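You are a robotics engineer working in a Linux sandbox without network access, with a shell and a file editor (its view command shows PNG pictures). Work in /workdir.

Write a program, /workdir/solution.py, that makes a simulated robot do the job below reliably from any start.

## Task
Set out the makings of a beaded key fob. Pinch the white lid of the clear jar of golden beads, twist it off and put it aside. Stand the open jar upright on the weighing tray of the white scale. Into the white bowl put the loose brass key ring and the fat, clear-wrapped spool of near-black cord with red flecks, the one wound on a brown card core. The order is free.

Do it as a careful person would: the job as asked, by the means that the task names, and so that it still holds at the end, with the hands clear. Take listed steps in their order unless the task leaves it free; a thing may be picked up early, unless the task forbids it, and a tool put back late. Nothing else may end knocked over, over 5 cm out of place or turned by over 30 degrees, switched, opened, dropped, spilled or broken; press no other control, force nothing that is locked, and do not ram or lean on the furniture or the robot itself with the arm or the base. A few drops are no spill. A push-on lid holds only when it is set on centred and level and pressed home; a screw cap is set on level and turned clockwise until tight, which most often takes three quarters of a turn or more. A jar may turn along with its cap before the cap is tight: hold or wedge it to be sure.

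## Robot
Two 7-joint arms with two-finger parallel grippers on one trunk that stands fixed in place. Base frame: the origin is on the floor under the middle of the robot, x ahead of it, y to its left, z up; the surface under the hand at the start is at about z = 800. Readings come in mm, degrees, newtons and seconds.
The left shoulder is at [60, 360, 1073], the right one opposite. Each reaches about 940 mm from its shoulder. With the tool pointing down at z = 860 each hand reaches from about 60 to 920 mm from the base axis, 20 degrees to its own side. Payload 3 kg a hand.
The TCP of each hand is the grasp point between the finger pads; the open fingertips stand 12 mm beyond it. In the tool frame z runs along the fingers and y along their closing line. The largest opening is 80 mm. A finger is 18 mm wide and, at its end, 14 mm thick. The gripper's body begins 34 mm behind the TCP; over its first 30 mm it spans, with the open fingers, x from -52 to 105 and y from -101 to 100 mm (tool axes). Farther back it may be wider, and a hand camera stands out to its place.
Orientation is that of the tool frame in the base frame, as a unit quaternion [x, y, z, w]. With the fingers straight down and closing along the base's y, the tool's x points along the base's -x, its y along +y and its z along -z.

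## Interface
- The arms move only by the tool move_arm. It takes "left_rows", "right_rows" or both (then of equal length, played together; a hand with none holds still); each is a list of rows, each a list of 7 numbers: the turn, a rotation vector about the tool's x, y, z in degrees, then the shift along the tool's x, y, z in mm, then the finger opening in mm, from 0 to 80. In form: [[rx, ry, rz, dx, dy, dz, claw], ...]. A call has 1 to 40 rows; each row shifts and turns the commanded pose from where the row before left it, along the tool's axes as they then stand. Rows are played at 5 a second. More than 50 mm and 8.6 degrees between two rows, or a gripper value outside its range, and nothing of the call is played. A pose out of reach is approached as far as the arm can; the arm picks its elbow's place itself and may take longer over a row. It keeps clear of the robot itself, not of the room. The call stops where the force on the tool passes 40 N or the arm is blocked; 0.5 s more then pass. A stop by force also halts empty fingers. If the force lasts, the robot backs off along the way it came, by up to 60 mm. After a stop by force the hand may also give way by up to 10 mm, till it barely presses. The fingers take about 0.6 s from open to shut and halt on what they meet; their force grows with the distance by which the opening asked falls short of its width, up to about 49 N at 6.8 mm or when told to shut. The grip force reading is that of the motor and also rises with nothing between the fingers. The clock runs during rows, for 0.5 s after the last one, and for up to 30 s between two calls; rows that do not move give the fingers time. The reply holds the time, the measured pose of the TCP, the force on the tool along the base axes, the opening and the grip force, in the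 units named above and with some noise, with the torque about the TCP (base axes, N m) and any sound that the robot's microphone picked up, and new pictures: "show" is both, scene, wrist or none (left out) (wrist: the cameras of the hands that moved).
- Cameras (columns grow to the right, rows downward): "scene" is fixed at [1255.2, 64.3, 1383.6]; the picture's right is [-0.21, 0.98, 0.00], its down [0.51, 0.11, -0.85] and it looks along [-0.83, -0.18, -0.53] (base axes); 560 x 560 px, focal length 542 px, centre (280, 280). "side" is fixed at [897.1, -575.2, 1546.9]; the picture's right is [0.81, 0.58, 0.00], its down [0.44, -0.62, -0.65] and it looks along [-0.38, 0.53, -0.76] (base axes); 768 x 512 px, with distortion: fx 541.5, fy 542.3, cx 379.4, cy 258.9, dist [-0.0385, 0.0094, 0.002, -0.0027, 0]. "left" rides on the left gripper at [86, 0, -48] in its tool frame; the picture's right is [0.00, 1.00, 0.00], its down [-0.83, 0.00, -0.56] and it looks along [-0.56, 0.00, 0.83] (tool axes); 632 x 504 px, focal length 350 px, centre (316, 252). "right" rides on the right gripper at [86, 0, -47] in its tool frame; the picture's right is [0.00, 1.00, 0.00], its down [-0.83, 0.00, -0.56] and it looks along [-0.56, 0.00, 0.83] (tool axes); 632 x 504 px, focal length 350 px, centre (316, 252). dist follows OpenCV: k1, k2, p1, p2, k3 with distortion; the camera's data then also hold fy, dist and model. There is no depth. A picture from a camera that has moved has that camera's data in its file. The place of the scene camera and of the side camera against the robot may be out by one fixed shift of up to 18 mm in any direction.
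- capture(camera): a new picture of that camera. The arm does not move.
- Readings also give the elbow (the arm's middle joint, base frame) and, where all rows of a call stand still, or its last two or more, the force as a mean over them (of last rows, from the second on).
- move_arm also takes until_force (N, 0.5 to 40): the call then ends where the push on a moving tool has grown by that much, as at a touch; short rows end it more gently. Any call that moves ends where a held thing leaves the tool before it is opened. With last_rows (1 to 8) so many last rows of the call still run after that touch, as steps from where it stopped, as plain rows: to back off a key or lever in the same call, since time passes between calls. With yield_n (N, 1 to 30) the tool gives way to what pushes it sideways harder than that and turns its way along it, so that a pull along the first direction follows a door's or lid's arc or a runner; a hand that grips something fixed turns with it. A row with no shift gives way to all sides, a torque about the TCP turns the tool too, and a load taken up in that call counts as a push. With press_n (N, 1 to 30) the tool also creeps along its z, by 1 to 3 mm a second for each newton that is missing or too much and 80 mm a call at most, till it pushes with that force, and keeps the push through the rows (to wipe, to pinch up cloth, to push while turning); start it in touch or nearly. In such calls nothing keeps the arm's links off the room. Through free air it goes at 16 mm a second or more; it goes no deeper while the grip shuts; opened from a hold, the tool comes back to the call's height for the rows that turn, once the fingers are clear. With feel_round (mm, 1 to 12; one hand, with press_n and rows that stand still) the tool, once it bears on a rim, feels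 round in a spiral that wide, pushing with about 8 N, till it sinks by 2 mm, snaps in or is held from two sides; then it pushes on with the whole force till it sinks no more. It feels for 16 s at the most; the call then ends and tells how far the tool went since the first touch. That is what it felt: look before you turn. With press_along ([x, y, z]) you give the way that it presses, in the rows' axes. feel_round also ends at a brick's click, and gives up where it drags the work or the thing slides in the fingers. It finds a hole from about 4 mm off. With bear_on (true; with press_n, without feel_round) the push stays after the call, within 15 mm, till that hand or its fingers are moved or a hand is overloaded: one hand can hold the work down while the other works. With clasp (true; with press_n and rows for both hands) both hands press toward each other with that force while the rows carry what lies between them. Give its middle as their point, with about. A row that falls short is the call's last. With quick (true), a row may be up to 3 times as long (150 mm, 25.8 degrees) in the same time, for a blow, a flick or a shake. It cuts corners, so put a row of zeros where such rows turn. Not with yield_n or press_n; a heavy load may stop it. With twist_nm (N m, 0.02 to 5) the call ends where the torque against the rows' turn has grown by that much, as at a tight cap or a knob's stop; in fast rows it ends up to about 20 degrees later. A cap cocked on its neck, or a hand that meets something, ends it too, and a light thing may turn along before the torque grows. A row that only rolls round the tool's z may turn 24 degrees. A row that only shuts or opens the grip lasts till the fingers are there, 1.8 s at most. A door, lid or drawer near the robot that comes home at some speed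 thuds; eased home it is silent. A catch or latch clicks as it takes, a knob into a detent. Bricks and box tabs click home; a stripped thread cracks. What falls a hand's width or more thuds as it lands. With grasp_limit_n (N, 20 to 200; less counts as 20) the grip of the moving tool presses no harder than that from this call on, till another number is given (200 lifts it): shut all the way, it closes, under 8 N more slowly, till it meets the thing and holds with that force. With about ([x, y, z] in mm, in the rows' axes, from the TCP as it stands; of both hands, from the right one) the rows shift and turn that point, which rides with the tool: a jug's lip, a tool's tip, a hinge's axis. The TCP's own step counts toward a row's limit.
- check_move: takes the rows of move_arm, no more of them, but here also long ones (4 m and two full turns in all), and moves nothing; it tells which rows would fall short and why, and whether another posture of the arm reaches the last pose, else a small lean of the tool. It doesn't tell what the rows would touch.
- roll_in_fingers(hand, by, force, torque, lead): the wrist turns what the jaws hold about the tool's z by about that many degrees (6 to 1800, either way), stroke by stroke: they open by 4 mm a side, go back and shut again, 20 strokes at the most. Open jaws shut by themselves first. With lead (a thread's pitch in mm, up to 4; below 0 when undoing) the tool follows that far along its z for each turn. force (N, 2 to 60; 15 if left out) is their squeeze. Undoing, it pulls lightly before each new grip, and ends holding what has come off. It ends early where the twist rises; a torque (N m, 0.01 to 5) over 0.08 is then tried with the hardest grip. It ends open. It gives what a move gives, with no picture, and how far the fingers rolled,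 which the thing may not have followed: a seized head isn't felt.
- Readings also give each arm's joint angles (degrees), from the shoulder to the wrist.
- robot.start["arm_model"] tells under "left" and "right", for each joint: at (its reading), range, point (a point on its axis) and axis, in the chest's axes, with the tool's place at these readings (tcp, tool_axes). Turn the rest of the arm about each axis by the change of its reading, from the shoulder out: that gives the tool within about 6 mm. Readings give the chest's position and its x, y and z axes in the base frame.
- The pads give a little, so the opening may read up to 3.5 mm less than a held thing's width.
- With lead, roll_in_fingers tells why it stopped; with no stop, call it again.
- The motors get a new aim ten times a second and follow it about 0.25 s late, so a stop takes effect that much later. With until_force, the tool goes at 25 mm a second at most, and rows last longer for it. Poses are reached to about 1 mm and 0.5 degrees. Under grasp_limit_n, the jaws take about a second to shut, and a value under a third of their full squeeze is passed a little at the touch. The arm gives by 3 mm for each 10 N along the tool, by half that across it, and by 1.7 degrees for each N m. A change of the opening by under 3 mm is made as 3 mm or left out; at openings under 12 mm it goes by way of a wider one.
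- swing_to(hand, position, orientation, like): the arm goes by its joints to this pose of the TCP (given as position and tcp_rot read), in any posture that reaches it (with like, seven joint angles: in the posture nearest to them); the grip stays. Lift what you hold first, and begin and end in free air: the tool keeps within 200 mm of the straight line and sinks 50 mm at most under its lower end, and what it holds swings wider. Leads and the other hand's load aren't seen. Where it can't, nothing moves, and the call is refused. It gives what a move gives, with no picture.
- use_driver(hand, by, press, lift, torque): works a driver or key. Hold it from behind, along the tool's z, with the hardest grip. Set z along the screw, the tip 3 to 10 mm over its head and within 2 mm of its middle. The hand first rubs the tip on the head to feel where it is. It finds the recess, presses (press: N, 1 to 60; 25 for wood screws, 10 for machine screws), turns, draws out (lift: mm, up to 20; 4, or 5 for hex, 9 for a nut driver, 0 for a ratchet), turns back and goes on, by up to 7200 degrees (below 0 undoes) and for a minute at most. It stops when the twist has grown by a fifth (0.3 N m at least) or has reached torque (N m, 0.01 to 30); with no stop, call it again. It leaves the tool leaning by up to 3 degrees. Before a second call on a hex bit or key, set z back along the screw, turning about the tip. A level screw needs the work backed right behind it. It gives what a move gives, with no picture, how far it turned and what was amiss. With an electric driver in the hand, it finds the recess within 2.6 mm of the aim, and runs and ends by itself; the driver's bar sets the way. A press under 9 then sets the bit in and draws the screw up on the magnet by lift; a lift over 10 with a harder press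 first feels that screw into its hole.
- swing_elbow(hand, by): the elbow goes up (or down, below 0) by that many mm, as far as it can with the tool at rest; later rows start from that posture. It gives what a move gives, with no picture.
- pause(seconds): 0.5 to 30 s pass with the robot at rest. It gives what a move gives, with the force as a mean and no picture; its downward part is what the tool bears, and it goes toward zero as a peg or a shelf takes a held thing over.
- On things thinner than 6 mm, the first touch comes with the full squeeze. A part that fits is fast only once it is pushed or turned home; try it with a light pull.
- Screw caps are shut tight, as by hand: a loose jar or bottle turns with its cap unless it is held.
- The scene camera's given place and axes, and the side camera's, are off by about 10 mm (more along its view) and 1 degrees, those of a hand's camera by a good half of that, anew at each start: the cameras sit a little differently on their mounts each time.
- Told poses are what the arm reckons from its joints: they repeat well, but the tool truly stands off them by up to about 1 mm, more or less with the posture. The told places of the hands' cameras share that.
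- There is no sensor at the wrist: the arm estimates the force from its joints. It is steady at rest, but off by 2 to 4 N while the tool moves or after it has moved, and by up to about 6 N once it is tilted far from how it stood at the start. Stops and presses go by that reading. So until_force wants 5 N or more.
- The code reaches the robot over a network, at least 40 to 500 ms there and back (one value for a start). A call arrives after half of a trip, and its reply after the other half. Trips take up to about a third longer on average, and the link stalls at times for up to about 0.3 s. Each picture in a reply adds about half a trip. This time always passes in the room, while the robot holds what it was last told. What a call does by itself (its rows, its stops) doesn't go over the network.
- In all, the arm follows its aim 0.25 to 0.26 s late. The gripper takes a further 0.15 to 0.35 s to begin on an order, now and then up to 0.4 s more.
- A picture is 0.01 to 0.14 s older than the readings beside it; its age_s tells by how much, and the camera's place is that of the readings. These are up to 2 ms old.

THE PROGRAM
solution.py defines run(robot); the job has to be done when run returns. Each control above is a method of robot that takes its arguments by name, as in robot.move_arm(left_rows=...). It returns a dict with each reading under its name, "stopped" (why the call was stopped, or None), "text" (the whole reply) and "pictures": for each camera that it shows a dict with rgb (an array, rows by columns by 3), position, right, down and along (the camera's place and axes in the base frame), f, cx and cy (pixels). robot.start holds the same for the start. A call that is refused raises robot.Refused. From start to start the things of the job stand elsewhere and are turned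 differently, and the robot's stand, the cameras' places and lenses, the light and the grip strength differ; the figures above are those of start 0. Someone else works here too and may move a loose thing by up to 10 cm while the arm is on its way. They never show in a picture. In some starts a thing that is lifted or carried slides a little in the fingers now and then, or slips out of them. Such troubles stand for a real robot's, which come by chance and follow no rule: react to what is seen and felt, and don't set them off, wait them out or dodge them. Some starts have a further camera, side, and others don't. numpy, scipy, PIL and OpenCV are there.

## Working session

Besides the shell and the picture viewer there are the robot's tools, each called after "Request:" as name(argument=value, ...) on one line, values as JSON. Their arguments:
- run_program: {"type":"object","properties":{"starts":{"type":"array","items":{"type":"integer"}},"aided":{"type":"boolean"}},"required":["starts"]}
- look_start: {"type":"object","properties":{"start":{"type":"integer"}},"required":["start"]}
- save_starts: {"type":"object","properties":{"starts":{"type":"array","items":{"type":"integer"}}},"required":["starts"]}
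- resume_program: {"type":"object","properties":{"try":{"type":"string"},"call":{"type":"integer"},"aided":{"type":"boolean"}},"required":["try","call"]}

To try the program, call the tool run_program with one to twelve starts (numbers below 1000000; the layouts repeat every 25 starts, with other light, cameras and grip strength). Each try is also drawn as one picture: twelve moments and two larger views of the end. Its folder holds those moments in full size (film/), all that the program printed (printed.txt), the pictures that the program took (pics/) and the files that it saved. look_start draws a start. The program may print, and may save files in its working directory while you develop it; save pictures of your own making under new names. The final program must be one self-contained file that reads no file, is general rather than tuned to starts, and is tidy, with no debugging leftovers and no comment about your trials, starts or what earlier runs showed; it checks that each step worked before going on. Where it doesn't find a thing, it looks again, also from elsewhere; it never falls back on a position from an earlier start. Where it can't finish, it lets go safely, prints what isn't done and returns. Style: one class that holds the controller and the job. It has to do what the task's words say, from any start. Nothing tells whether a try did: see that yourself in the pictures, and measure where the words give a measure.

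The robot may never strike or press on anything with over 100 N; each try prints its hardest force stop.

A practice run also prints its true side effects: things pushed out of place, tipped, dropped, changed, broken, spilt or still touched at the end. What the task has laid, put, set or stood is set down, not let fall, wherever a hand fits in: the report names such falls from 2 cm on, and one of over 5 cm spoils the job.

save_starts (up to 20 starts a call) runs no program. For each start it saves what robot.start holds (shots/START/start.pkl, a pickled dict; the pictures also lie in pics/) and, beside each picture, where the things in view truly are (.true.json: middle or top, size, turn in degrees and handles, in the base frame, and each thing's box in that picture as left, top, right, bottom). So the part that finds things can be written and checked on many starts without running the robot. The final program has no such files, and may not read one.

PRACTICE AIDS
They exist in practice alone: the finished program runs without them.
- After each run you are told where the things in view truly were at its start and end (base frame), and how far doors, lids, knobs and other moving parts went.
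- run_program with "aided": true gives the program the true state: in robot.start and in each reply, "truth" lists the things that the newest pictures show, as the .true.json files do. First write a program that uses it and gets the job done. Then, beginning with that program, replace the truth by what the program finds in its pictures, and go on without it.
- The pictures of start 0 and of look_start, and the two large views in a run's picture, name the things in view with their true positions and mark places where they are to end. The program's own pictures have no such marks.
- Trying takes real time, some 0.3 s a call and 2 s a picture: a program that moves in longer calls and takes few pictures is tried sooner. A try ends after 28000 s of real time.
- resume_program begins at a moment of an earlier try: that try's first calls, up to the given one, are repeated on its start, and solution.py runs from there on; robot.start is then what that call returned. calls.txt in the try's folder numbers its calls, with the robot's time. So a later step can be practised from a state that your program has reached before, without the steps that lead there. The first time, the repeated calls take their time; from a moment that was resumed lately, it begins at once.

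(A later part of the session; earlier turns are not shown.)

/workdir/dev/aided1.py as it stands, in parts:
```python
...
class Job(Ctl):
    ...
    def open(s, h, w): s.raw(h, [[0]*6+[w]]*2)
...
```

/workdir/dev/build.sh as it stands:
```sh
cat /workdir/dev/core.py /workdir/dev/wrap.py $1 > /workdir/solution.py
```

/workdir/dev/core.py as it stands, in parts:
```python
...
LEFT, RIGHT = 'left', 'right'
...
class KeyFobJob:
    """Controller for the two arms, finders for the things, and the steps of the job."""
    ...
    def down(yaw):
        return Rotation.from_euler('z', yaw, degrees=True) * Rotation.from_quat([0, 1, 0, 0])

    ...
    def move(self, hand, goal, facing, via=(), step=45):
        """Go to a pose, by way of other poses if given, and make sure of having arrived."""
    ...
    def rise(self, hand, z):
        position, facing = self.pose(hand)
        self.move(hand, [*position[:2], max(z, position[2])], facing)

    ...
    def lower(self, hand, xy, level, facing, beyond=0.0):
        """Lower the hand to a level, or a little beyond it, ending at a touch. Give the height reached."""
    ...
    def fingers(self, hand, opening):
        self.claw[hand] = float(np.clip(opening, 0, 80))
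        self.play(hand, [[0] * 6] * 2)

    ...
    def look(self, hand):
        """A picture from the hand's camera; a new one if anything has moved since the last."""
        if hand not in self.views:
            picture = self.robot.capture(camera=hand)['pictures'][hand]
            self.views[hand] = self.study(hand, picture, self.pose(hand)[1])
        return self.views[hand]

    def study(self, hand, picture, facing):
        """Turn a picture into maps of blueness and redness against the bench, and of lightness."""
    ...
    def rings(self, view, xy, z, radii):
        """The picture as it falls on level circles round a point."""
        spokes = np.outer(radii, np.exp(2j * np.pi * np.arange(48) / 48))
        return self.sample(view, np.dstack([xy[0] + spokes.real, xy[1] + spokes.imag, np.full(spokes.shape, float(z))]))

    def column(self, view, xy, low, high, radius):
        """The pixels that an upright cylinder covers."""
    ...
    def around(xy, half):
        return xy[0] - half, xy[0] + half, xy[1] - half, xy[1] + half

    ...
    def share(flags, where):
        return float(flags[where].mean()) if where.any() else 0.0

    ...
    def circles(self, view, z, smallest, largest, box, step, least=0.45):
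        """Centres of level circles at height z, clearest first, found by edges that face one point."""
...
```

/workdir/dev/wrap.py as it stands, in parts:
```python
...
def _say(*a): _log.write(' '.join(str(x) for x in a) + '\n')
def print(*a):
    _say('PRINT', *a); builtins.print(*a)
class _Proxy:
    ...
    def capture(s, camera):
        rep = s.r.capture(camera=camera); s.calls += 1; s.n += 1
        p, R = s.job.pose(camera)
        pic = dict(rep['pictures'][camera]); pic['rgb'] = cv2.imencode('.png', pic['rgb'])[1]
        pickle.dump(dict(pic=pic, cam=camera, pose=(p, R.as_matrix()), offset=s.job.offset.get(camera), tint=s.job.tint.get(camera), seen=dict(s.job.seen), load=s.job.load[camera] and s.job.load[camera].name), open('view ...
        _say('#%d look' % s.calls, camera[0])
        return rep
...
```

```bash
cd /workdir; cat runs/009_start45/log.txt | cut -c1-230
```

```text
#1 1.0 l clear_hands.release.fingers 2 [470.1, 221.9, 1151.2] [0, 0, 0] F [0.0, 0.0, 0.0] o 80.0 0.1 
#2 3.5 l park.travel.move 6 [440.0, 458.9, 1130.6] [0, 0, 0] F [-0.3, 2.5, -1.0] o 80.0 0.1 
#3 4.5 r clear_hands.release.fingers 2 [533.1, -183.8, 1146.0] [0, 0, 0] F [-1.1, 0.2, -0.6] o 80.0 0.1 
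#4 7.2 r park.travel.move 7 [440.2, -479.3, 1130.2] [0, 0, 0] F [-1.3, 0.7, -0.2] o 80.0 0.0 
#5 9.7 r map_bench.travel.move 6 [519.4, -231.3, 1129.7] [0, 0, 0] F [-0.8, 0.1, -1.0] o 80.0 0.1 
#6 look r
      spot ['right', 'closed jar'] -> {'xy': [717.84, -11.94], 'z': 896.0, 'yaw': 0.0} 
      spot ['right', 'spool'] -> {'xy': [668.0, -288.0], 'z': 836.0, 'yaw': 0.0, 'upright': False, 'merit': 2.02} 
      spot ['right', 'bowl'] -> {'xy': [586.28, 40.04], 'z': 846.0, 'yaw': 0.0} 
#7 13.3 r sight.travel.move 8 [718.0, -10.3, 956.6] [0, 0, 40] F [-2.1, -0.6, 0.2] o 80.0 0.0 
#8 look r
      spot ['right', 'closed jar'] -> {'xy': [719.79, -11.73], 'z': 896.0, 'yaw': 0.0} 
#9 16.0 r sight.travel.move 10 [720.1, -12.5, 955.6] [0, 0, -40] F [-2.0, 0.9, 0.2] o 80.0 0.1 
#10 look r
      spot ['right', 'closed jar'] -> {'xy': [723.02, -2.76], 'z': 896.0, 'yaw': 0.0} 
#11 17.9 r sight.travel.move 6 [726.2, -8.4, 956.3] [0, 0, 0] F [-2.3, 0.1, -1.0] o 80.0 0.1 
#12 look r
      spot ['right', 'closed jar'] -> {'xy': [726.65, -9.07], 'z': 896.0, 'yaw': 0.0} 
      calibrate ['right', 'closed jar'] -> None [-7.  -2.5]
      free_place [] -> [618. -74.] 
      spot ['right', 'closed jar'] -> {'xy': [726.61, -9.02], 'z': 896.0, 'yaw': 0.0} 
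#13 21.6 r loosen_lid.pinch_lid.lower 14 [725.9, -9.2, 892.1] [0, 0, 0] F [-1.6, 1.0, -0.1] o 80.0 0.1 
#14 23.5 r pinch_lid.grip.fingers 2 [726.1, -9.4, 892.3] [0, 0, 0] F [-1.6, -0.7, -0.4] o 49.9 44.0 
#15 24.6 r loosen_lid.rise.move 3 [726.1, -9.7, 953.5] [0, 0, 0] F [-0.8, 1.5, -1.3] o 49.9 43.6 
#16 27.8 r put_lid_aside.loosen_lid.move 9 [618.8, -117.4, 971.5] [36, -19, 24] F [-1.7, 1.0, 0.2] o 49.9 43.9 
#17 32.1 l put_lid_aside.loosen_lid.move 15 [619.6, -18.6, 965.2] [0, -50, -90] F [-3.0, 1.8, 0.5] o 80.0 0.0 
#18 34.2 l put_lid_aside.loosen_lid.move 8 [617.7, -73.5, 920.8] [0, -50, -90] F [-1.2, 1.3, 1.3] o 80.0 0.1 
#19 35.9 l loosen_lid.grip.fingers 2 [618.2, -73.4, 920.5] [0, -50, -90] F [-1.7, 1.7, 2.0] o 58.8 43.9 
#20 40.5 r achieve.put_lid_aside.loosen_lid 20 [619.3, -118.1, 972.3] [-36, -18, 157] F [1.5, 1.8, -2.2] o 49.9 43.5 
#21 41.8 l loosen_lid.release.fingers 2 [618.0, -73.3, 920.3] [0, -50, -90] F [-0.6, 2.1, 1.8] o 79.8 0.1 
#22 43.0 l put_lid_aside.loosen_lid.move 3 [617.8, 9.7, 989.9] [0, -50, -90] F [-1.5, 1.5, 0.1] o 79.8 0.1 
#23 46.1 l park.travel.move 13 [441.0, 461.0, 1130.3] [0, 0, 0] F [1.1, 0.0, -1.0] o 79.8 0.1 
#24 52.1 r put_lid_aside.loosen_lid.move 27 [618.2, -74.0, 922.6] [0, 0, 0] F [-1.8, 1.6, -0.3] o 49.9 43.8 
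#25 55.2 r loosen_lid.stand.lower 15 [618.7, -74.2, 893.7] [0, 0, 0] F [-1.3, 1.0, 2.5] o 49.9 44.0 stopped in row 12 (right hand): the force on the tool changed by as much as was asked; the
#26 56.5 r stand.release.fingers 2 [618.6, -74.2, 893.7] [0, 0, 0] F [-1.5, 1.1, 2.4] o 71.9 0.1 
#27 57.5 r stand.rise.move 2 [618.3, -74.3, 954.0] [0, 0, 0] F [-1.1, 0.2, -1.1] o 71.9 0.1 
#28 look r
      spot ['right', 'closed jar'] -> {'xy': [620.08, -74.88], 'z': 896.0, 'yaw': 0.0} 
#29 61.2 r pinch_lid.lower.move 14 [619.7, -74.6, 954.0] [0, 0, -110] F [-1.7, 0.3, -0.9] o 79.9 0.1 
#30 64.6 r unscrew_lid.pinch_lid.lower 14 [619.8, -74.4, 891.9] [0, 0, -110] F [0.0, 2.1, 0.9] o 79.9 0.1 
#31 66.6 r pinch_lid.grip.fingers 2 [619.8, -74.4, 892.0] [0, 0, -110] F [-0.2, 2.0, 1.0] o 50.0 44.2 
#32 74.8 r achieve.put_lid_aside.unscrew_lid 38 [621.6, -73.4, 891.2] [0, 0, 142] F [-2.2, 0.9, 23.6] o 49.9 43.5 
#33 75.8 r put_lid_aside.unscrew_lid.move 2 [619.1, -76.7, 923.0] [0, 0, 142] F [-1.9, 0.9, 0.5] o 49.9 43.5 
#34 76.5 r put_lid_aside.unscrew_lid.move 1 [619.4, -74.9, 937.9] [0, 0, 142] F [-1.2, 0.5, -0.7] o 49.9 43.3 
#35 look r
      spot ['right', 'open jar'] -> {'xy': [620.08, -73.86], 'z': 877.0, 'yaw': -20.0} 
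      free_place [] -> [ 561. -236.] 
#36 82.1 r put_lid_aside.travel.move 24 [561.4, -235.5, 938.6] [0, 0, 1] F [-1.5, 0.7, 0.4] o 49.8 42.6 
#37 83.4 r achieve.put_lid_aside.move 3 [560.7, -236.1, 869.0] [0, 0, 0] F [-0.9, 1.3, 1.0] o 49.8 42.9 
#38 87.5 r put_lid_aside.stand.lower 21 [560.8, -235.9, 812.7] [0, 0, 0] F [-2.4, -0.1, 0.2] o 49.8 43.1 stopped in row 18 (right hand): the force on the tool passed its limit at 40 N (the readin
#39 88.8 r stand.release.fingers 2 [560.8, -235.9, 812.8] [0, 0, 0] F [-2.5, -0.4, 0.0] o 71.8 0.0 
#40 90.0 r stand.rise.move 2 [559.8, -236.1, 872.6] [0, 0, 0] F [-2.0, 0.1, -0.7] o 71.8 0.2 
#41 91.9 r search.travel.move 7 [520.5, -229.9, 1129.7] [0, 0, 0] F [-1.2, 0.6, -0.2] o 71.8 0.1 
#42 look r
      spot ['right', 'lid'] -> {'xy': [562.23, -228.49], 'z': 815.0, 'yaw': 0.0} 
#43 94.6 r park.travel.move 6 [439.4, -478.9, 1130.5] [0, 0, 0] F [-1.2, 0.9, 0.8] o 79.8 0.0 
#44 96.4 l search.travel.move 6 [520.2, 229.8, 1130.0] [0, 0, 0] F [-0.1, 0.1, 0.7] o 79.8 0.1 
#45 look l
      spot ['left', 'scale'] -> {'xy': [631.5, 235.0], 'z': 818.0, 'yaw': 0.0} 
      spot ['left', 'open jar'] -> None 
#46 99.0 l sight.travel.move 9 [619.0, -74.8, 938.9] [0, 0, 40] F [0.6, -0.1, 0.2] o 79.8 0.1 
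#47 look l
      spot ['left', 'open jar'] -> {'xy': [623.05, -75.82], 'z': 877.0, 'yaw': -20.0} 
#48 101.7 l sight.travel.move 10 [623.1, -76.3, 937.0] [0, 0, -40] F [0.8, 1.3, 0.0] o 79.8 0.1 
#49 look l
      spot ['left', 'open jar'] -> None 
#50 103.8 l search.travel.move 6 [519.7, -150.0, 1130.1] [0, 0, 0] F [0.1, -0.7, -0.8] o 79.8 0.0 
#51 look l
      spot ['left', 'open jar'] -> None 
#52 105.6 l search.travel.move 5 [520.3, 29.9, 1129.8] [0, 0, 0] F [-0.6, -0.7, 0.0] o 79.8 0.1 
#53 look l
      spot ['left', 'open jar'] -> None 
#54 107.4 l search.travel.move 5 [520.8, 230.0, 1130.4] [0, 0, 0] F [0.6, 1.6, 0.4] o 79.8 0.1 
#55 look l
      spot ['left', 'open jar'] -> None 
#56 108.8 l search.travel.move 3 [649.9, 230.2, 1131.2] [0, 0, 0] F [-0.5, 0.1, -0.9] o 79.8 0.1 
#57 look l
      spot ['left', 'open jar'] -> None 
#58 110.6 l search.travel.move 5 [520.0, 399.3, 1127.9] [0, -1, 0] F [0.8, -1.6, 0.0] o 79.8 0.1 
#59 look l
      spot ['left', 'open jar'] -> None 
PRINT Trouble: the open jar is not to be seen.
#60 111.9 l clear_hands.release.fingers 2 [520.3, 399.4, 1128.2] [0, 0, 0] F [0.1, -0.9, -0.6] o 79.8 0.1 
#61 113.8 l park.travel.move 3 [440.9, 459.9, 1129.7] [0, 0, 0] F [0.7, -0.5, -0.2] o 79.8 0.1 
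#62 115.5 r clear_hands.release.fingers 2 [438.8, -479.9, 1130.5] [0, 0, 0] F [-0.2, 0.6, -0.3] o 79.8 0.2 
#63 118.0 l search.travel.move 6 [517.7, 231.2, 1130.0] [0, 0, 0] F [0.9, 0.9, -0.5] o 79.8 0.1 
#64 look l
      spot ['left', 'scale'] -> {'xy': [631.5, 235.0], 'z': 818.0, 'yaw': 0.0} 
      spot ['left', 'open jar'] -> None 
#65 120.6 l sight.travel.move 9 [623.1, -75.0, 936.5] [0, 0, 40] F [-0.2, 2.6, -1.0] o 79.8 0.0 
#66 look l
      spot ['left', 'open jar'] -> {'xy': [622.96, -75.9], 'z': 877.0, 'yaw': -20.0} 
#67 124.3 l sight.travel.move 11 [623.2, -76.8, 935.6] [0, 0, -40] F [0.4, -0.6, -0.1] o 79.8 0.1 
#68 look l
      spot ['left', 'open jar'] -> {'xy': [618.97, -78.9], 'z': 877.0, 'yaw': -20.0} 
#69 125.6 l sight.travel.move 3 [619.5, -75.7, 936.5] [0, 0, -20] F [1.0, 0.5, -0.4] o 79.8 0.1 
#70 look l
      spot ['left', 'open jar'] -> {'xy': [619.16, -74.07], 'z': 877.0, 'yaw': -20.0} 
      calibrate ['left', 'open jar'] -> None [2.3 3.1]
      spot ['left', 'open jar'] -> {'xy': [619.14, -74.11], 'z': 877.0, 'yaw': -20.0} 
#71 129.6 l stand_jar_on_scale.carry_jar.lower 16 [619.0, -73.8, 865.4] [0, 0, -20] F [-0.2, -0.7, -0.2] o 79.8 0.2 
#72 131.4 l carry_jar.grip.fingers 2 [618.8, -73.9, 865.8] [0, 0, -20] F [-0.3, -0.5, -0.1] o 58.4 43.7 
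#73 132.6 l carry_jar.rise.move 3 [618.9, -73.4, 924.3] [0, 0, -20] F [1.3, 1.8, -1.5] o 58.4 44.1 
#74 135.8 l carry_jar.travel.move 13 [630.4, 234.6, 924.7] [0, 0, 0] F [0.2, -1.8, -1.4] o 58.2 44.1 
#75 139.4 l carry_jar.stand.lower 18 [632.2, 234.6, 883.8] [0, 0, 0] F [0.4, 0.3, 0.3] o 58.4 44.1 stopped in row 15 (left hand): the force on the tool changed by as much as was asked; the 
#76 140.8 l stand.release.fingers 2 [632.2, 234.5, 883.7] [0, 0, 0] F [0.3, 0.4, -0.1] o 80.0 0.0 
#77 141.9 l stand.rise.move 2 [632.1, 234.6, 943.6] [0, 0, 0] F [-0.7, -0.1, -1.5] o 80.0 0.0 
#78 143.4 l search.travel.move 5 [519.5, 229.4, 1129.5] [0, 0, 0] F [1.5, 1.3, -0.6] o 80.0 0.0 
#79 look l
      spot ['left', 'scale'] -> {'xy': [628.5, 238.0], 'z': 818.0, 'yaw': 0.0} 
      spot ['left', 'open jar'] -> {'xy': [630.42, 232.98], 'z': 895.0, 'yaw': -20.0} 
#80 145.4 l park.travel.move 6 [439.9, 460.9, 1130.8] [0, 0, 0] F [1.9, -1.4, -1.4] o 80.0 0.0 
#81 148.9 r sight.travel.move 14 [585.1, 40.8, 906.0] [0, 0, 0] F [-0.4, 0.4, -0.3] o 79.8 0.1 
#82 look r
      spot ['right', 'bowl'] -> {'xy': [592.36, 46.02], 'z': 846.0, 'yaw': 0.0} 
      bowl_contents [] -> (0.0, 0.0) 
#83 151.4 r search.travel.move 9 [519.6, -230.5, 1130.0] [0, 0, 0] F [-1.0, 2.1, -1.3] o 79.8 0.1 
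#84 look r
      spot ['right', 'ring'] -> {'xy': [530.0, -66.0], 'z': 802.0, 'yaw': 60.9} 
#85 154.2 r sight.travel.move 10 [530.5, -66.6, 862.0] [0, 0, 61] F [-2.0, 1.5, 1.9] o 47.8 0.0 
#86 look r
      spot ['right', 'ring'] -> {'xy': [527.0, -61.0], 'z': 802.0, 'yaw': 58.59} 
#87 155.1 r put_ring_in_bowl.lower.move 1 [527.0, -60.9, 861.5] [0, 0, 59] F [-2.0, 1.4, 1.1] o 47.8 0.0 
#88 158.9 r achieve.put_ring_in_bowl.lower 17 [526.8, -60.2, 812.5] [0, 0, 59] F [-2.3, 1.7, 1.8] o 47.8 0.1 stopped in row 16 (right hand): the force on the tool changed by as much as was asked; the
#89 159.7 r run.achieve.put_ring_in_bowl 1 [526.9, -60.0, 813.5] [0, 0, 59] F [-2.7, 1.3, 1.8] o 47.8 0.1 
#90 161.1 r put_ring_in_bowl.grip.fingers 2 [527.2, -60.3, 813.5] [0, 0, 59] F [-3.0, 1.8, 2.0] o 24.0 44.1 
#91 162.2 r lay_in_bowl.rise.move 3 [526.8, -60.2, 867.0] [0, 0, 59] F [-0.8, 2.3, -0.4] o 24.0 43.9 
#92 164.9 r sight.travel.move 10 [592.8, 45.9, 866.3] [0, 0, 0] F [-1.6, -0.7, 0.0] o 24.0 44.4 
#93 look r
      spot ['right', 'bowl'] -> {'xy': [591.31, 46.18], 'z': 846.0, 'yaw': 0.0} 
#94 167.4 r put_ring_in_bowl.lay_in_bowl.lower 9 [592.5, 45.4, 827.2] [0, 0, 0] F [-3.5, 0.5, 1.3] o 24.0 43.8 
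#95 168.8 r lay_in_bowl.release.fingers 2 [592.1, 45.5, 827.1] [0, 0, 0] F [-3.5, 0.6, 0.8] o 33.0 0.0 
#96 169.8 r lay_in_bowl.rise.move 2 [591.7, 46.2, 905.9] [0, 0, 0] F [-1.6, 0.3, -0.6] o 33.0 0.2 
#97 look r
      spot ['right', 'bowl'] -> {'xy': [593.31, 45.9], 'z': 846.0, 'yaw': 0.0} 
      bowl_contents [] -> (0.10526315789473684, 0.0) 
      spot ['right', 'bowl'] -> {'xy': [593.27, 45.81], 'z': 846.0, 'yaw': 0.0} 
      bowl_contents [] -> (0.10964912280701754, 0.0) 
#98 172.4 r search.travel.move 9 [520.3, -231.1, 1128.5] [0, 0, 0] F [-1.4, 1.0, 0.9] o 80.0 0.0 
#99 look r
      spot ['right', 'spool'] -> {'xy': [676.0, -292.0], 'z': 836.0, 'yaw': 0.0, 'upright': False, 'merit': 2.01} 
#100 174.8 r sight.travel.move 7 [676.1, -293.1, 896.6] [0, 0, 0] F [-0.7, 1.5, 1.3] o 66.0 0.1 
#101 look r
      spot ['right', 'spool'] -> {'xy': [680.0, -289.0], 'z': 836.0, 'yaw': 5.0, 'upright': False, 'merit': 1.68} 
#102 175.9 r put_spool_in_bowl.lower.move 1 [679.6, -288.0, 896.7] [0, 0, 5] F [-1.5, 0.5, 0.8] o 66.0 0.0 
#103 179.8 r achieve.put_spool_in_bowl.lower 17 [680.5, -290.0, 818.8] [0, 0, 5] F [-1.9, -0.3, 1.4] o 66.0 0.1 
#104 181.7 r put_spool_in_bowl.grip.fingers 2 [681.3, -289.7, 822.5] [0, 0, 5] F [-1.4, -0.1, 6.9] o 35.9 44.2 
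#105 182.9 r lay_in_bowl.rise.move 3 [679.5, -289.5, 873.5] [0, 0, 5] F [-0.6, 0.1, -1.0] o 35.9 43.8 
#106 183.6 r lay_in_bowl.rise.move 1 [681.8, -289.3, 876.9] [1, 0, 5] F [-1.3, 1.3, -0.5] o 35.9 43.6 
#107 187.1 r sight.travel.move 14 [594.4, 46.1, 875.4] [0, 0, 0] F [-1.6, -0.4, 0.1] o 35.9 43.2 
#108 look r
      spot ['right', 'bowl'] -> {'xy': [591.22, 46.73], 'z': 846.0, 'yaw': 0.0} 
#109 189.3 r put_spool_in_bowl.lay_in_bowl.lower 18 [592.9, 45.4, 848.6] [0, 0, 0] F [-0.9, -0.3, 1.6] o 35.9 43.9 stopped in row 7 (right hand): the force on the tool changed by as much as was asked; the 
#110 190.6 r put_spool_in_bowl.lay_in_bowl.lower 13 [593.6, 46.0, 848.3] [0, 0, 0] F [-0.3, 0.2, 1.6] o 35.9 43.4 stopped in row 4 (right hand): the force on the tool changed by as much as was asked; the 
#111 192.0 r lay_in_bowl.release.fingers 2 [593.6, 46.1, 848.3] [0, 0, 0] F [-0.7, 0.6, 1.6] o 44.9 0.0 
#112 193.0 r lay_in_bowl.rise.move 2 [593.4, 46.0, 905.0] [0, 0, 0] F [-1.8, -0.4, -0.4] o 44.9 0.2 
#113 look r
      spot ['right', 'bowl'] -> {'xy': [591.26, 47.77], 'z': 846.0, 'yaw': 0.0} 
      bowl_contents [] -> (0.03179824561403509, 0.35347222222222224) 
#114 195.5 r search.travel.move 9 [519.9, -229.5, 1130.6] [0, 0, 0] F [-2.3, 1.7, -0.2] o 79.9 0.0 
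#115 look r
      spot ['right', 'lid'] -> {'xy': [562.36, -229.65], 'z': 815.0, 'yaw': 0.0} 
#116 197.5 r park.travel.move 6 [438.8, -479.6, 1131.2] [0, 0, 0] F [-1.2, 0.9, 0.3] o 79.9 0.1 
#117 199.2 l search.travel.move 6 [519.9, 229.8, 1129.6] [0, 0, 0] F [1.2, 0.5, 0.2] o 80.0 0.2 
#118 look l
      spot ['left', 'scale'] -> {'xy': [628.5, 238.0], 'z': 818.0, 'yaw': 0.0} 
      spot ['left', 'open jar'] -> {'xy': [630.63, 233.01], 'z': 895.0, 'yaw': -20.0} 
#119 201.2 l park.travel.move 6 [440.4, 461.0, 1129.6] [0, 0, 0] F [1.1, -0.4, 0.9] o 80.0 0.1 
#120 204.7 r sight.travel.move 14 [591.6, 47.1, 905.9] [0, 0, 0] F [-2.6, 0.9, 0.4] o 79.9 0.1 
#121 look r
      spot ['right', 'bowl'] -> {'xy': [590.36, 47.78], 'z': 846.0, 'yaw': 0.0} 
      bowl_contents [] -> (0.03508771929824561, 0.3368055555555556) 
      spot ['right', 'bowl'] -> {'xy': [590.45, 47.78], 'z': 846.0, 'yaw': 0.0} 
      bowl_contents [] -> (0.03508771929824561, 0.33819444444444446) 
#122 205.9 l clear_hands.release.fingers 2 [440.5, 460.7, 1129.6] [0, 0, 0] F [0.6, -0.1, -0.2] o 80.0 0.1 
#123 206.9 r clear_hands.release.fingers 2 [591.6, 47.0, 906.2] [0, 0, 0] F [-2.8, 0.8, 0.6] o 79.9 0.2 
#124 207.8 r clear_hands.rise.move 2 [591.5, 47.9, 960.1] [0, 0, 0] F [-0.8, 0.6, -1.5] o 79.9 0.1 
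#125 211.0 r park.travel.move 13 [441.7, -479.6, 1131.2] [0, 0, 0] F [-1.1, 1.6, 0.4] o 79.9 0.0 
PRINT Done: the lid twisted off and put aside
PRINT Done: the open jar on the scale
PRINT Done: the key ring in the bowl
PRINT Done: the spool in the bowl
```

```bash
cd /workdir; grep -n -B14 -A12 PRINT.Trouble runs/009_start49/log.txt | cut -c1-230; echo; grep -n -B32 -m1 PRINT.Trouble runs/009_start56/log.txt | cut -c1-200
```

```text
106-      spot ['right', 'bowl'] -> {'xy': [670.46, 48.17], 'z': 846.0, 'yaw': 0.0} 
107-      bowl_contents [] -> (0.09320175438596491, 0.0006944444444444445) 
108-      spot ['right', 'bowl'] -> {'xy': [670.45, 48.22], 'z': 846.0, 'yaw': 0.0} 
109-      bowl_contents [] -> (0.09100877192982457, 0.0006944444444444445) 
110-#79 189.0 r search.travel.move 9 [650.7, -228.6, 1129.5] [0, 0, 0] F [1.8, -0.6, -0.9] o 79.6 0.1 
111-#80 look r
112-      spot ['right', 'spool'] -> {'xy': [726.0, -288.0], 'z': 836.0, 'yaw': 0.0, 'upright': False, 'merit': 2.07} 
113-#81 192.9 r sight.travel.move 6 [726.7, -288.1, 897.0] [0, 0, 0] F [1.0, 0.5, 0.8] o 65.6 0.1 
114-#82 look r
115-      spot ['right', 'spool'] -> {'xy': [731.0, -290.0], 'z': 836.0, 'yaw': -5.0, 'upright': False, 'merit': 1.91} 
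116-#83 195.2 r put_spool_in_bowl.lower.move 1 [730.8, -290.0, 897.3] [0, 0, -5] F [1.2, 0.4, 0.4] o 65.6 0.1 
117-#84 199.8 r achieve.put_spool_in_bowl.lower 17 [731.1, -291.2, 824.5] [0, 0, -5] F [0.2, -0.6, 0.7] o 65.6 0.0 stopped in row 17 (right hand): the force on the tool changed by as much as was asked; the
118-#85 201.6 r achieve.put_spool_in_bowl.lower 3 [730.9, -289.2, 824.0] [0, 0, -5] F [1.1, -0.1, -0.5] o 65.6 0.1 stopped in row 3 (right hand): the force on the tool changed by as much as was asked; the 
119-#86 203.6 r put_spool_in_bowl.grip.fingers 2 [730.5, -289.1, 824.3] [0, 0, -5] F [0.8, 0.2, 0.9] o 0.0 28.1 
120:PRINT Trouble: the fingers closed to 0 mm, which is not the spool.
121-#87 205.1 l clear_hands.release.fingers 2 [439.7, 459.7, 1130.2] [0, 0, 0] F [-1.1, 0.7, 0.0] o 79.6 0.0 
122-#88 206.9 r clear_hands.release.fingers 2 [730.6, -289.2, 824.2] [0, 0, -5] F [0.4, 0.4, 0.9] o 20.0 0.1 
123-#89 208.7 r clear_hands.rise.move 4 [729.8, -289.8, 959.1] [0, 0, -5] F [1.4, 0.1, -0.2] o 20.0 0.1 
124-#90 211.7 r park.travel.move 9 [439.2, -480.6, 1129.0] [0, 0, 0] F [1.0, -0.2, 0.7] o 80.0 0.1 
125-#91 215.9 r sight.travel.move 15 [669.7, 49.4, 906.2] [0, 0, 0] F [2.3, 0.0, 0.8] o 80.0 0.1 
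126-#92 look r
127-      spot ['right', 'bowl'] -> {'xy': [670.58, 48.23], 'z': 846.0, 'yaw': 0.0} 
128-      bowl_contents [] -> (0.09210526315789473, 0.0020833333333333333) 
129-#93 219.5 r search.travel.move 9 [649.0, -229.8, 1130.1] [0, 0, 0] F [1.4, 1.0, -0.7] o 80.0 0.0 
130-#94 look r
131-      spot ['right', 'spool'] -> {'xy': [736.0, -360.0], 'z': 836.0, 'yaw': -10.0, 'upright': False, 'merit': 2.09} 
132-#95 222.9 r sight.travel.move 7 [736.8, -361.6, 897.9] [0, 0, -10] F [1.8, -0.2, 0.4] o 66.0 0.0 

50-#38 92.3 r put_lid_aside.stand.lower 21 [564.6, -353.2, 812.0] [0, 0, 0] F [-1.1, 0.1, 1.5] o 49.6 35.8 stopped in row 18 (right hand): the force on the tool changed by as much as was asked; the
51-#39 93.8 r stand.release.fingers 2 [564.3, -354.3, 812.0] [0, 0, 0] F [-1.3, 0.6, 1.1] o 71.7 0.1 
52-#40 95.0 r stand.rise.move 2 [564.0, -353.6, 871.4] [0, 0, 0] F [-0.2, 0.6, -0.3] o 71.7 0.0 
53-#41 97.2 r search.travel.move 7 [519.9, -429.1, 1130.7] [0, 0, 0] F [-0.7, 0.1, 0.2] o 71.7 0.0 
54-#42 look r
55-      spot ['right', 'lid'] -> {'xy': [566.17, -350.13], 'z': 815.0, 'yaw': 0.0} 
56-#43 98.9 r park.travel.move 3 [439.6, -479.5, 1129.9] [0, 0, 0] F [1.7, 0.7, 0.2] o 79.9 0.0 
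57-#44 101.1 l search.travel.move 6 [519.8, 229.6, 1130.4] [0, 0, 0] F [-0.6, 0.9, 0.5] o 79.9 0.0 
58-#45 look l
59-      spot ['left', 'scale'] -> {'xy': [619.5, 244.0], 'z': 818.0, 'yaw': 0.0} 
60-      spot ['left', 'open jar'] -> None 
61-#46 104.3 l sight.travel.move 10 [552.3, -166.2, 936.9] [0, 0, 40] F [1.7, -1.3, 1.2] o 79.9 0.0 
62-#47 look l
63-      spot ['left', 'open jar'] -> {'xy': [549.92, -163.64], 'z': 877.0, 'yaw': -20.0} 
64-#48 107.6 l sight.travel.move 11 [550.2, -163.2, 936.9] [0, 0, -40] F [0.2, -0.4, -1.2] o 79.9 0.0 
65-#49 look l
66-      spot ['left', 'open jar'] -> None 
67-#50 109.9 l search.travel.move 6 [521.1, -150.2, 1130.3] [0, 0, 0] F [-0.4, 0.1, -0.9] o 79.9 0.1 
68-#51 look l
69-      spot ['left', 'open jar'] -> None 
70-#52 112.1 l search.travel.move 5 [521.0, 30.2, 1130.1] [0, 0, 0] F [0.5, 0.4, -1.5] o 79.9 0.1 
71-#53 look l
72-      spot ['left', 'open jar'] -> None 
73-#54 114.4 l search.travel.move 5 [519.3, 229.8, 1130.2] [0, 0, 0] F [1.9, 0.1, 0.0] o 79.9 0.0 
74-#55 look l
75-      spot ['left', 'open jar'] -> None 
76-#56 116.9 l search.travel.move 3 [649.2, 230.3, 1130.6] [0, 0, 0] F [1.1, 0.8, 1.2] o 79.9 0.0 
77-#57 look l
78-      spot ['left', 'open jar'] -> None 
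79-#58 119.9 l search.travel.move 5 [520.3, 399.5, 1128.7] [0, 0, 0] F [-1.1, 0.7, -0.1] o 79.9 0.1 
80-#59 look l
81-      spot ['left', 'open jar'] -> None 
82:PRINT Trouble: the open jar is not to be seen.
```

```bash
cd /workdir/dev; cat > vw.py <<'E'
import pickle,glob,sys,cv2,numpy as np,os
from types import SimpleNamespace as NS
from scipy.spatial.transform import Rotation as Rot
import core
def load(run,n):
    f=glob.glob(f'/workdir/runs/{run}/view_{int(n):03d}.pkl')[0]
    d=pickle.load(open(f,'rb')); d['pic']['rgb']=cv2.imdecode(d['pic']['rgb'],1); d['name']=f.split('/')[-2]+' #'+str(n); return d
def job(d,mod=core):
    J=mod.KeyFobJob(NS(start={})); J.seen=dict(d['seen'])
    if d['offset'] is not None: J.offset[d['cam']]=d['offset']
    if d['tint'] is not None: J.tint[d['cam']]=d['tint']
    v=J.study(d['cam'],d['pic'],Rot.from_matrix(d['pose'][1])); J.look=lambda h:v
    return J,v
def allviews(pat):
    for f in sorted(glob.glob(f'/workdir/runs/{pat}/view_*.pkl')): yield load(f.split('/')[-2],f[-7:-4])
def grid(ims,n=3,out='/tmp/a.png'):
    ims=list(ims)
    while len(ims)%n: ims.append(ims[0]*0)
    cv2.imwrite(out,np.vstack([np.hstack(ims[i:i+n]) for i in range(0,len(ims),n)]))
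if __name__=='__main__':
    ims=[]
    for a in sys.argv[1:]:
        run,ns=a.split(':')
        for n in ns.split(','):
            d=load(run,n); im=d['pic']['rgb'][...,::-1].copy(); cv2.putText(im,d['name'],(4,16),0,0.5,(0,255,255),1); ims.append(im)
    grid(ims)
E
python3 vw.py 009_start45:49,101,108 009_start49:82,94 009_start56:49
python3 - <<'E'
from vw import *
for run,n in (('009_start45',49),('009_start45',68),('009_start56',49),('009_start56',51)):
    d=load(run,n); J,v=job(d); c=d['seen']['open jar'].xy
    for xy in J.circles(v,877,21,28,J.around(c,30),1.0,0.3):
        band,inside=J.rings(v,xy,877,[22.5,24,25.5]),J.rings(v,xy,877,[6,12,17])
        print(run,n,xy.round(1),J.share(band.blue.max(0)>.08,band.seen[1]),J.share(inside.blue<-.15,inside.seen),J.share(v.maps[...,0]<-.18,J.column(v,xy,804,858,25)), np.median(band.blue.max(0)))
E
```

```text
009_start45 49 [620.  -78.8] 0.9791666666666666 0.25 0.4487996851633215 0.12728414
009_start45 49 [602.1 -61.7] 0.0625 0.7083333333333334 0.2986139986139986 -0.0051401546
009_start45 68 [619.  -78.9] 1.0 0.3125 0.4525705450328566 0.13113704
009_start45 68 [602. -62.] 0.0625 0.7152777777777778 0.3008770727696314 -0.009348612
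009_start56 49 [ 552.9 -160.6] 1.0 0.24305555555555555 0.4002844500632111 0.14596803
009_start56 51 [ 547.9 -162.5] 1.0 0.7777777777777778 0.5471368715083799 0.15315145
009_start56 51 [ 534.9 -160.5] 0.1875 0.75 0.4530722484807562 -0.018012257
```

View /tmp/a.png

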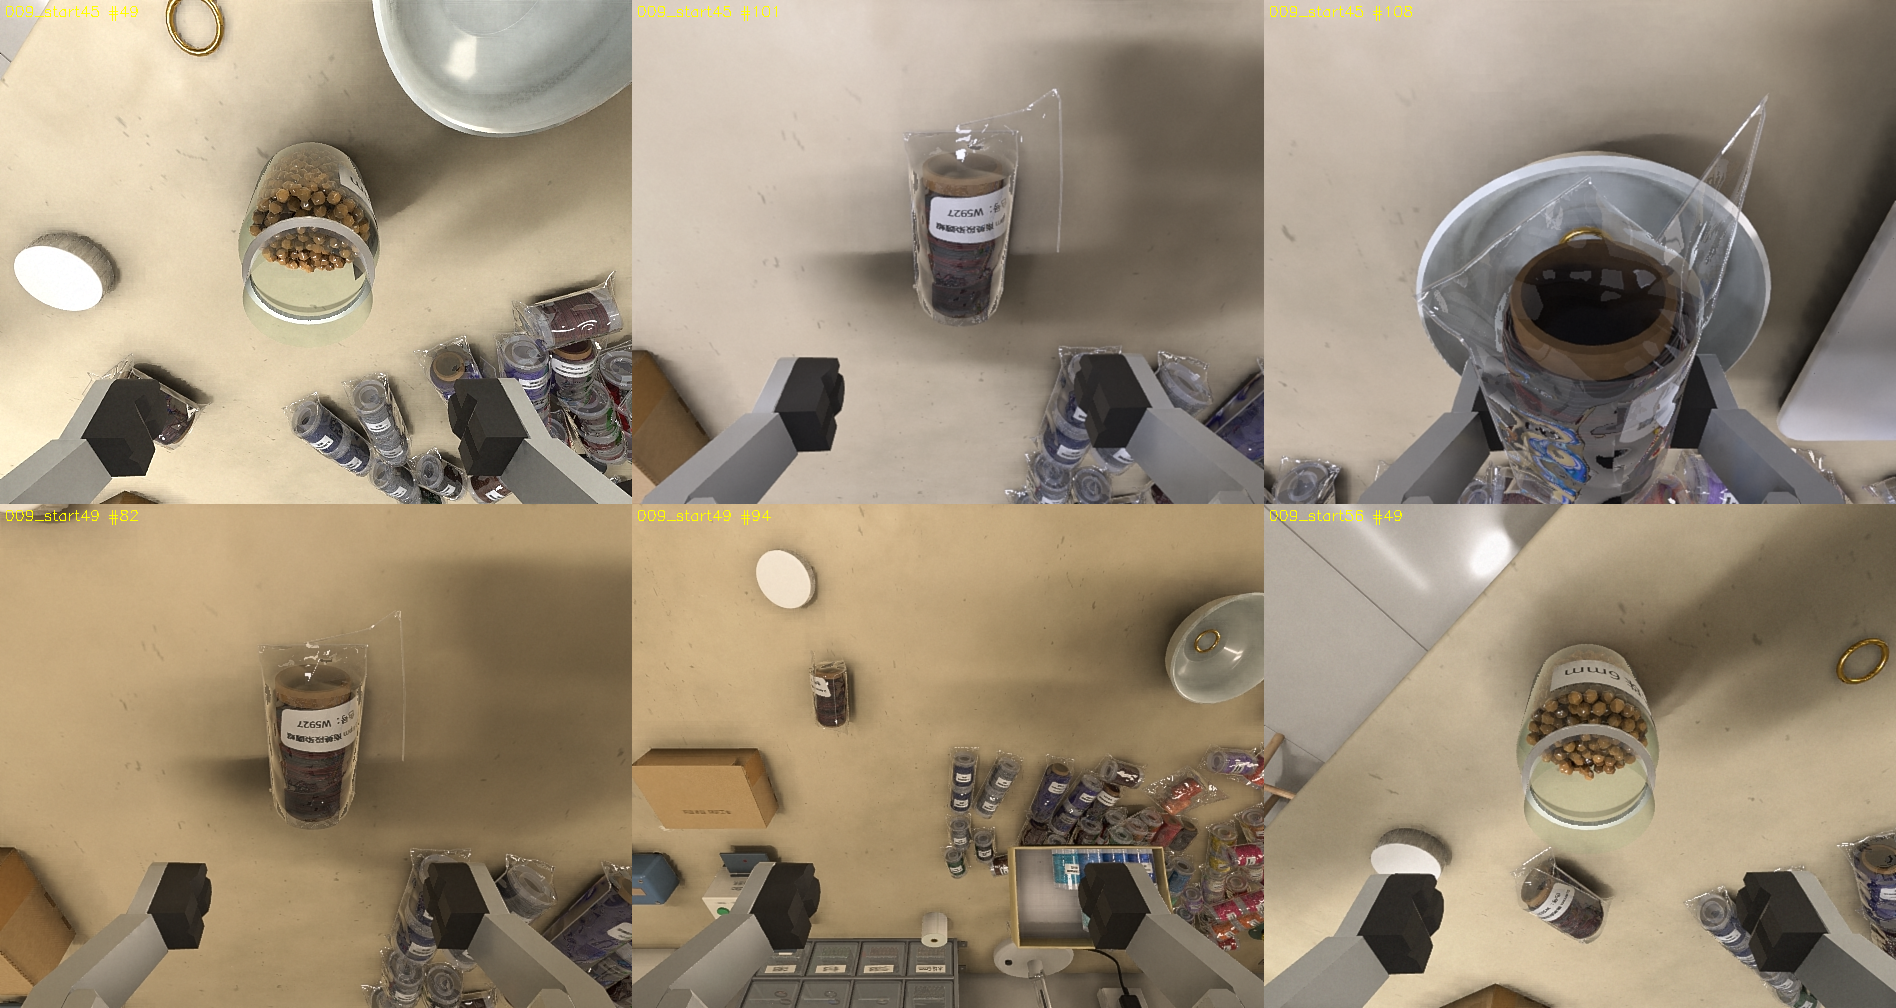

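```bash
cd /workdir/dev; cat > x1.py <<'E'

def _tr(J, tag):
    rep = J.robot.r.capture(camera='right'); J.robot.calls += 1
    for t in rep['truth']:
        if 'teal' in t['name']: _say('TRUTH', tag, t); return np.array(t['centre'])
def _main(J):
    R = RIGHT; J.offset[R] = np.array([-7., -2.5])
    c = _tr(J, 'start'); J.claw[R] = 0.
    for dx, dy in ((8, 25), (-25, 25), (-45, -9), (-36, -9), (52, -9)):
        xy = c[:2] + [dx, dy]
        J.move(R, [*xy, 870], J.down(90 if dy > 0 else 0))
        z = J.lower(R, xy, 818, J.down(90 if dy > 0 else 0)); _say('PROBE', dx, dy, z)
        J.rise(R, 880); c = _tr(J, 'after')
    for yaw in (130,):
        J.claw[R] = 80.
        J.move(R, [c[0] + 8, c[1] - 9, 896], J.down(yaw)); J.look(R)
    J.move(R, [c[0] + 8, c[1] - 9, 896], J.down(60))
    for o in (80., 66.):
        J.claw[R] = o; xy = c[:2] + [8, -9]
        J.move(R, [*xy, 896], J.down(0)); J.look(R)
        J.lower(R, xy, 820, J.down(0)); J.look(R); _tr(J, 'low')
        J.fingers(R, 0); J.look(R); _tr(J, 'shut')
        J.fingers(R, 60); J.rise(R, 896); c = _tr(J, 'left')
E
sh build.sh x1.py
```

```text
(no output)
```

Request:
resume_program(try="009_start45", call=101, aided=true)

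```text
start 45: the program ran to its end; ended at 234 s after 48 calls; force stops 2, the hardest at 40 N; side effects: none; picture: runs/010_start45/film.png
truly, at the start (base frame, mm): bead jar middle [727.0, -8.0, 846.0], turned -93.0 degrees; wrapped red and teal spool middle [661.0, -281.0, 818.0], turned -90.0 degrees; bead bowl top [594.0, 47.0, 807.0], turned -52.0 degrees; brass key ring middle [527.0, -60.0, 802.0], turned 47.0 degrees; bench scale pan top [628.0, 240.0, 818.0], turned -90.0 degrees; bench scale tare button middle [524.0, 185.0, 819.0], slid to -0.0 (shut 0.0, open 2.0); bead jar lid middle [727.0, -8.0, 889.0], turned -93.0 degrees; bench scale middle [610.0, 240.0, 809.0], turned -90.0 degrees; bead bowl middle [594.0, 47.0, 823.0], turned -52.0 degrees; jade blue cord spool middle [853.0, -91.0, 922.0], turned -90.0 degrees; whale-fall blue cord spool middle [853.0, -61.0, 922.0], turned -90.0 degrees; kraft sample tray middle [870.0, -70.0, 944.0], turned -90.0 degrees; moonlight blue cord spool middle [882.0, -62.0, 956.0], turned -90.0 degrees; prussian blue cord spool middle [853.0, -32.0, 922.0], turned -90.0 degrees; wave blue cord spool middle [882.0, -32.0, 956.0], turned -90.0 degrees; iceland blue cord spool middle [853.0, -2.0, 922.0], turned -90.0 degrees
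truly, at the end (base frame, mm): bead jar middle [634.0, 235.0, 864.0], turned 170.0 degrees; wrapped red and teal spool middle [686.0, -266.0, 811.0], turned -57.0 degrees; bead bowl top [594.0, 47.0, 807.0], turned -52.0 degrees; brass key ring middle [592.0, 46.0, 809.0], turned -12.0 degrees; bench scale pan top [628.0, 240.0, 818.0], turned -90.0 degrees; navy twin pack middle [812.0, -210.0, 814.0], turned -93.0 degrees; bead jar lid middle [560.0, -226.0, 807.0], turned 17.0 degrees; slate twin pack middle [820.0, -164.0, 814.0], turned -110.0 degrees; wrapped purple cone middle [838.0, -85.0, 815.0], turned -100.0 degrees; wrapped slate spool middle [910.0, -212.0, 814.0], turned -86.0 degrees; jade blue cord spool middle [853.0, -91.0, 922.0], turned -90.0 degrees; whale-fall blue cord spool middle [853.0, -61.0, 922.0], turned -90.0 degrees; kraft sample tray middle [870.0, -70.0, 944.0], turned -90.0 degrees; wrapped ink spool middle [940.0, -173.0, 814.0], turned 98.0 degrees; purple twin pack middle [852.0, -49.0, 814.0], turned -110.0 degrees; moonlight blue cord spool middle [882.0, -62.0, 956.0], turned -90.0 degrees
truly, parts that move: bench scale tare button slides from 0 (shut) to 2 (open) mm: -0 at the start, -0 to -0 on the way, -0 at the end; mailing box lid turns from 0 (shut) to 115 (open) degrees: -0 at the start, -0 to -0 on the way, -0 at the end
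```

```bash
cd /workdir; grep -E 'TRUTH|PROBE|fingers|stopped|look' runs/010_start45/log.txt | cut -c1-260; cd dev; python3 vw.py 010_start45:$(ls ../runs/010_start45/view_* | sed 's/.*view_//;s/.pkl//' | tr '\n' ',' | sed 's/,$//')
```

```text
TRUTH start {'name': 'wrapped red and teal spool', 'centre': [661.0, -281.0, 818.0], 'size': [56.0, 37.0, 90.0], 'yaw': -90.0, 'tilt': 90, 'foot_top_z': [800.0, 837.0]}
PROBE 8 25 817.2
TRUTH after {'name': 'wrapped red and teal spool', 'centre': [661.0, -295.0, 811.0], 'size': [56.0, 37.0, 90.0], 'yaw': -84.0, 'tilt': 90, 'foot_top_z': [778.0, 844.0]}
#7 185.8 r run._main.lower 12 [637.0, -269.5, 825.4] [0, 0, 90] F [-1.2, 0.2, 3.4] o 0.0 31.9 stopped in row 12 (right hand): the force on the tool changed by as much as was asked; the
#8 187.1 r run._main.lower 3 [636.0, -270.5, 824.7] [0, 0, 90] F [-1.8, 1.2, 1.5] o 0.0 32.0 stopped in row 3 (right hand): the force on the tool changed by as much as was asked; the 
PROBE -25 25 824.7
TRUTH after {'name': 'wrapped red and teal spool', 'centre': [659.0, -297.0, 811.0], 'size': [56.0, 37.0, 90.0], 'yaw': -82.0, 'tilt': 90, 'foot_top_z': [778.0, 845.0]}
PROBE -45 -9 818.2
TRUTH after {'name': 'wrapped red and teal spool', 'centre': [663.0, -284.0, 811.0], 'size': [56.0, 37.0, 90.0], 'yaw': -80.0, 'tilt': 90, 'foot_top_z': [778.0, 845.0]}
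#16 198.3 r run._main.lower 12 [626.5, -293.1, 838.6] [0, 0, 0] F [0.2, 0.5, 0.7] o 0.0 4.9 stopped in row 9 (right hand): the force on the tool passed its limit at 40 N (the reading
#17 200.3 r run._main.lower 6 [627.4, -293.4, 820.1] [0, 0, 0] F [-1.9, -0.3, 0.2] o 0.0 0.0 stopped in row 6 (right hand): the force on the tool changed by as much as was asked; the 
PROBE -36 -9 820.1
TRUTH after {'name': 'wrapped red and teal spool', 'centre': [680.0, -258.0, 811.0], 'size': [56.0, 37.0, 90.0], 'yaw': -40.0, 'tilt': 90, 'foot_top_z': [778.0, 844.0]}
PROBE 52 -9 818.5
TRUTH after {'name': 'wrapped red and teal spool', 'centre': [680.0, -258.0, 811.0], 'size': [56.0, 37.0, 90.0], 'yaw': -40.0, 'tilt': 90, 'foot_top_z': [778.0, 844.0]}
#25 look r
#28 look r
#30 look r
TRUTH low {'name': 'wrapped red and teal spool', 'centre': [682.0, -260.0, 811.0], 'size': [56.0, 37.0, 90.0], 'yaw': -43.0, 'tilt': 90, 'foot_top_z': [778.0, 844.0]}
#32 221.8 r run._main.fingers 2 [688.2, -266.3, 820.2] [0, 0, 0] F [-1.4, 0.0, 0.9] o 52.7 43.6 
#33 look r
TRUTH shut {'name': 'wrapped red and teal spool', 'centre': [686.0, -263.0, 812.0], 'size': [56.0, 37.0, 90.0], 'yaw': -50.0, 'tilt': 90, 'foot_top_z': [780.0, 845.0]}
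#35 223.4 r run._main.fingers 2 [687.9, -266.2, 820.1] [0, 0, 0] F [-1.2, -0.7, -0.1] o 59.8 0.1 
TRUTH left {'name': 'wrapped red and teal spool', 'centre': [685.0, -261.0, 811.0], 'size': [56.0, 37.0, 90.0], 'yaw': -50.0, 'tilt': 90, 'foot_top_z': [778.0, 844.0]}
#39 look r
#41 look r
TRUTH low {'name': 'wrapped red and teal spool', 'centre': [687.0, -264.0, 811.0], 'size': [56.0, 37.0, 90.0], 'yaw': -53.0, 'tilt': 90, 'foot_top_z': [778.0, 844.0]}
#43 231.8 r run._main.fingers 2 [692.6, -269.9, 820.6] [0, 0, 0] F [-2.3, -1.0, 1.4] o 51.2 43.8 
#44 look r
TRUTH shut {'name': 'wrapped red and teal spool', 'centre': [687.0, -267.0, 812.0], 'size': [56.0, 37.0, 90.0], 'yaw': -56.0, 'tilt': 90, 'foot_top_z': [779.0, 845.0]}
#46 233.4 r run._main.fingers 2 [692.6, -269.9, 820.6] [0, 0, 0] F [-2.3, -0.9, 1.5] o 60.2 0.0 
TRUTH left {'name': 'wrapped red and teal spool', 'centre': [686.0, -266.0, 811.0], 'size': [56.0, 37.0, 90.0], 'yaw': -57.0, 'tilt': 90, 'foot_top_z': [778.0, 845.0]}
```

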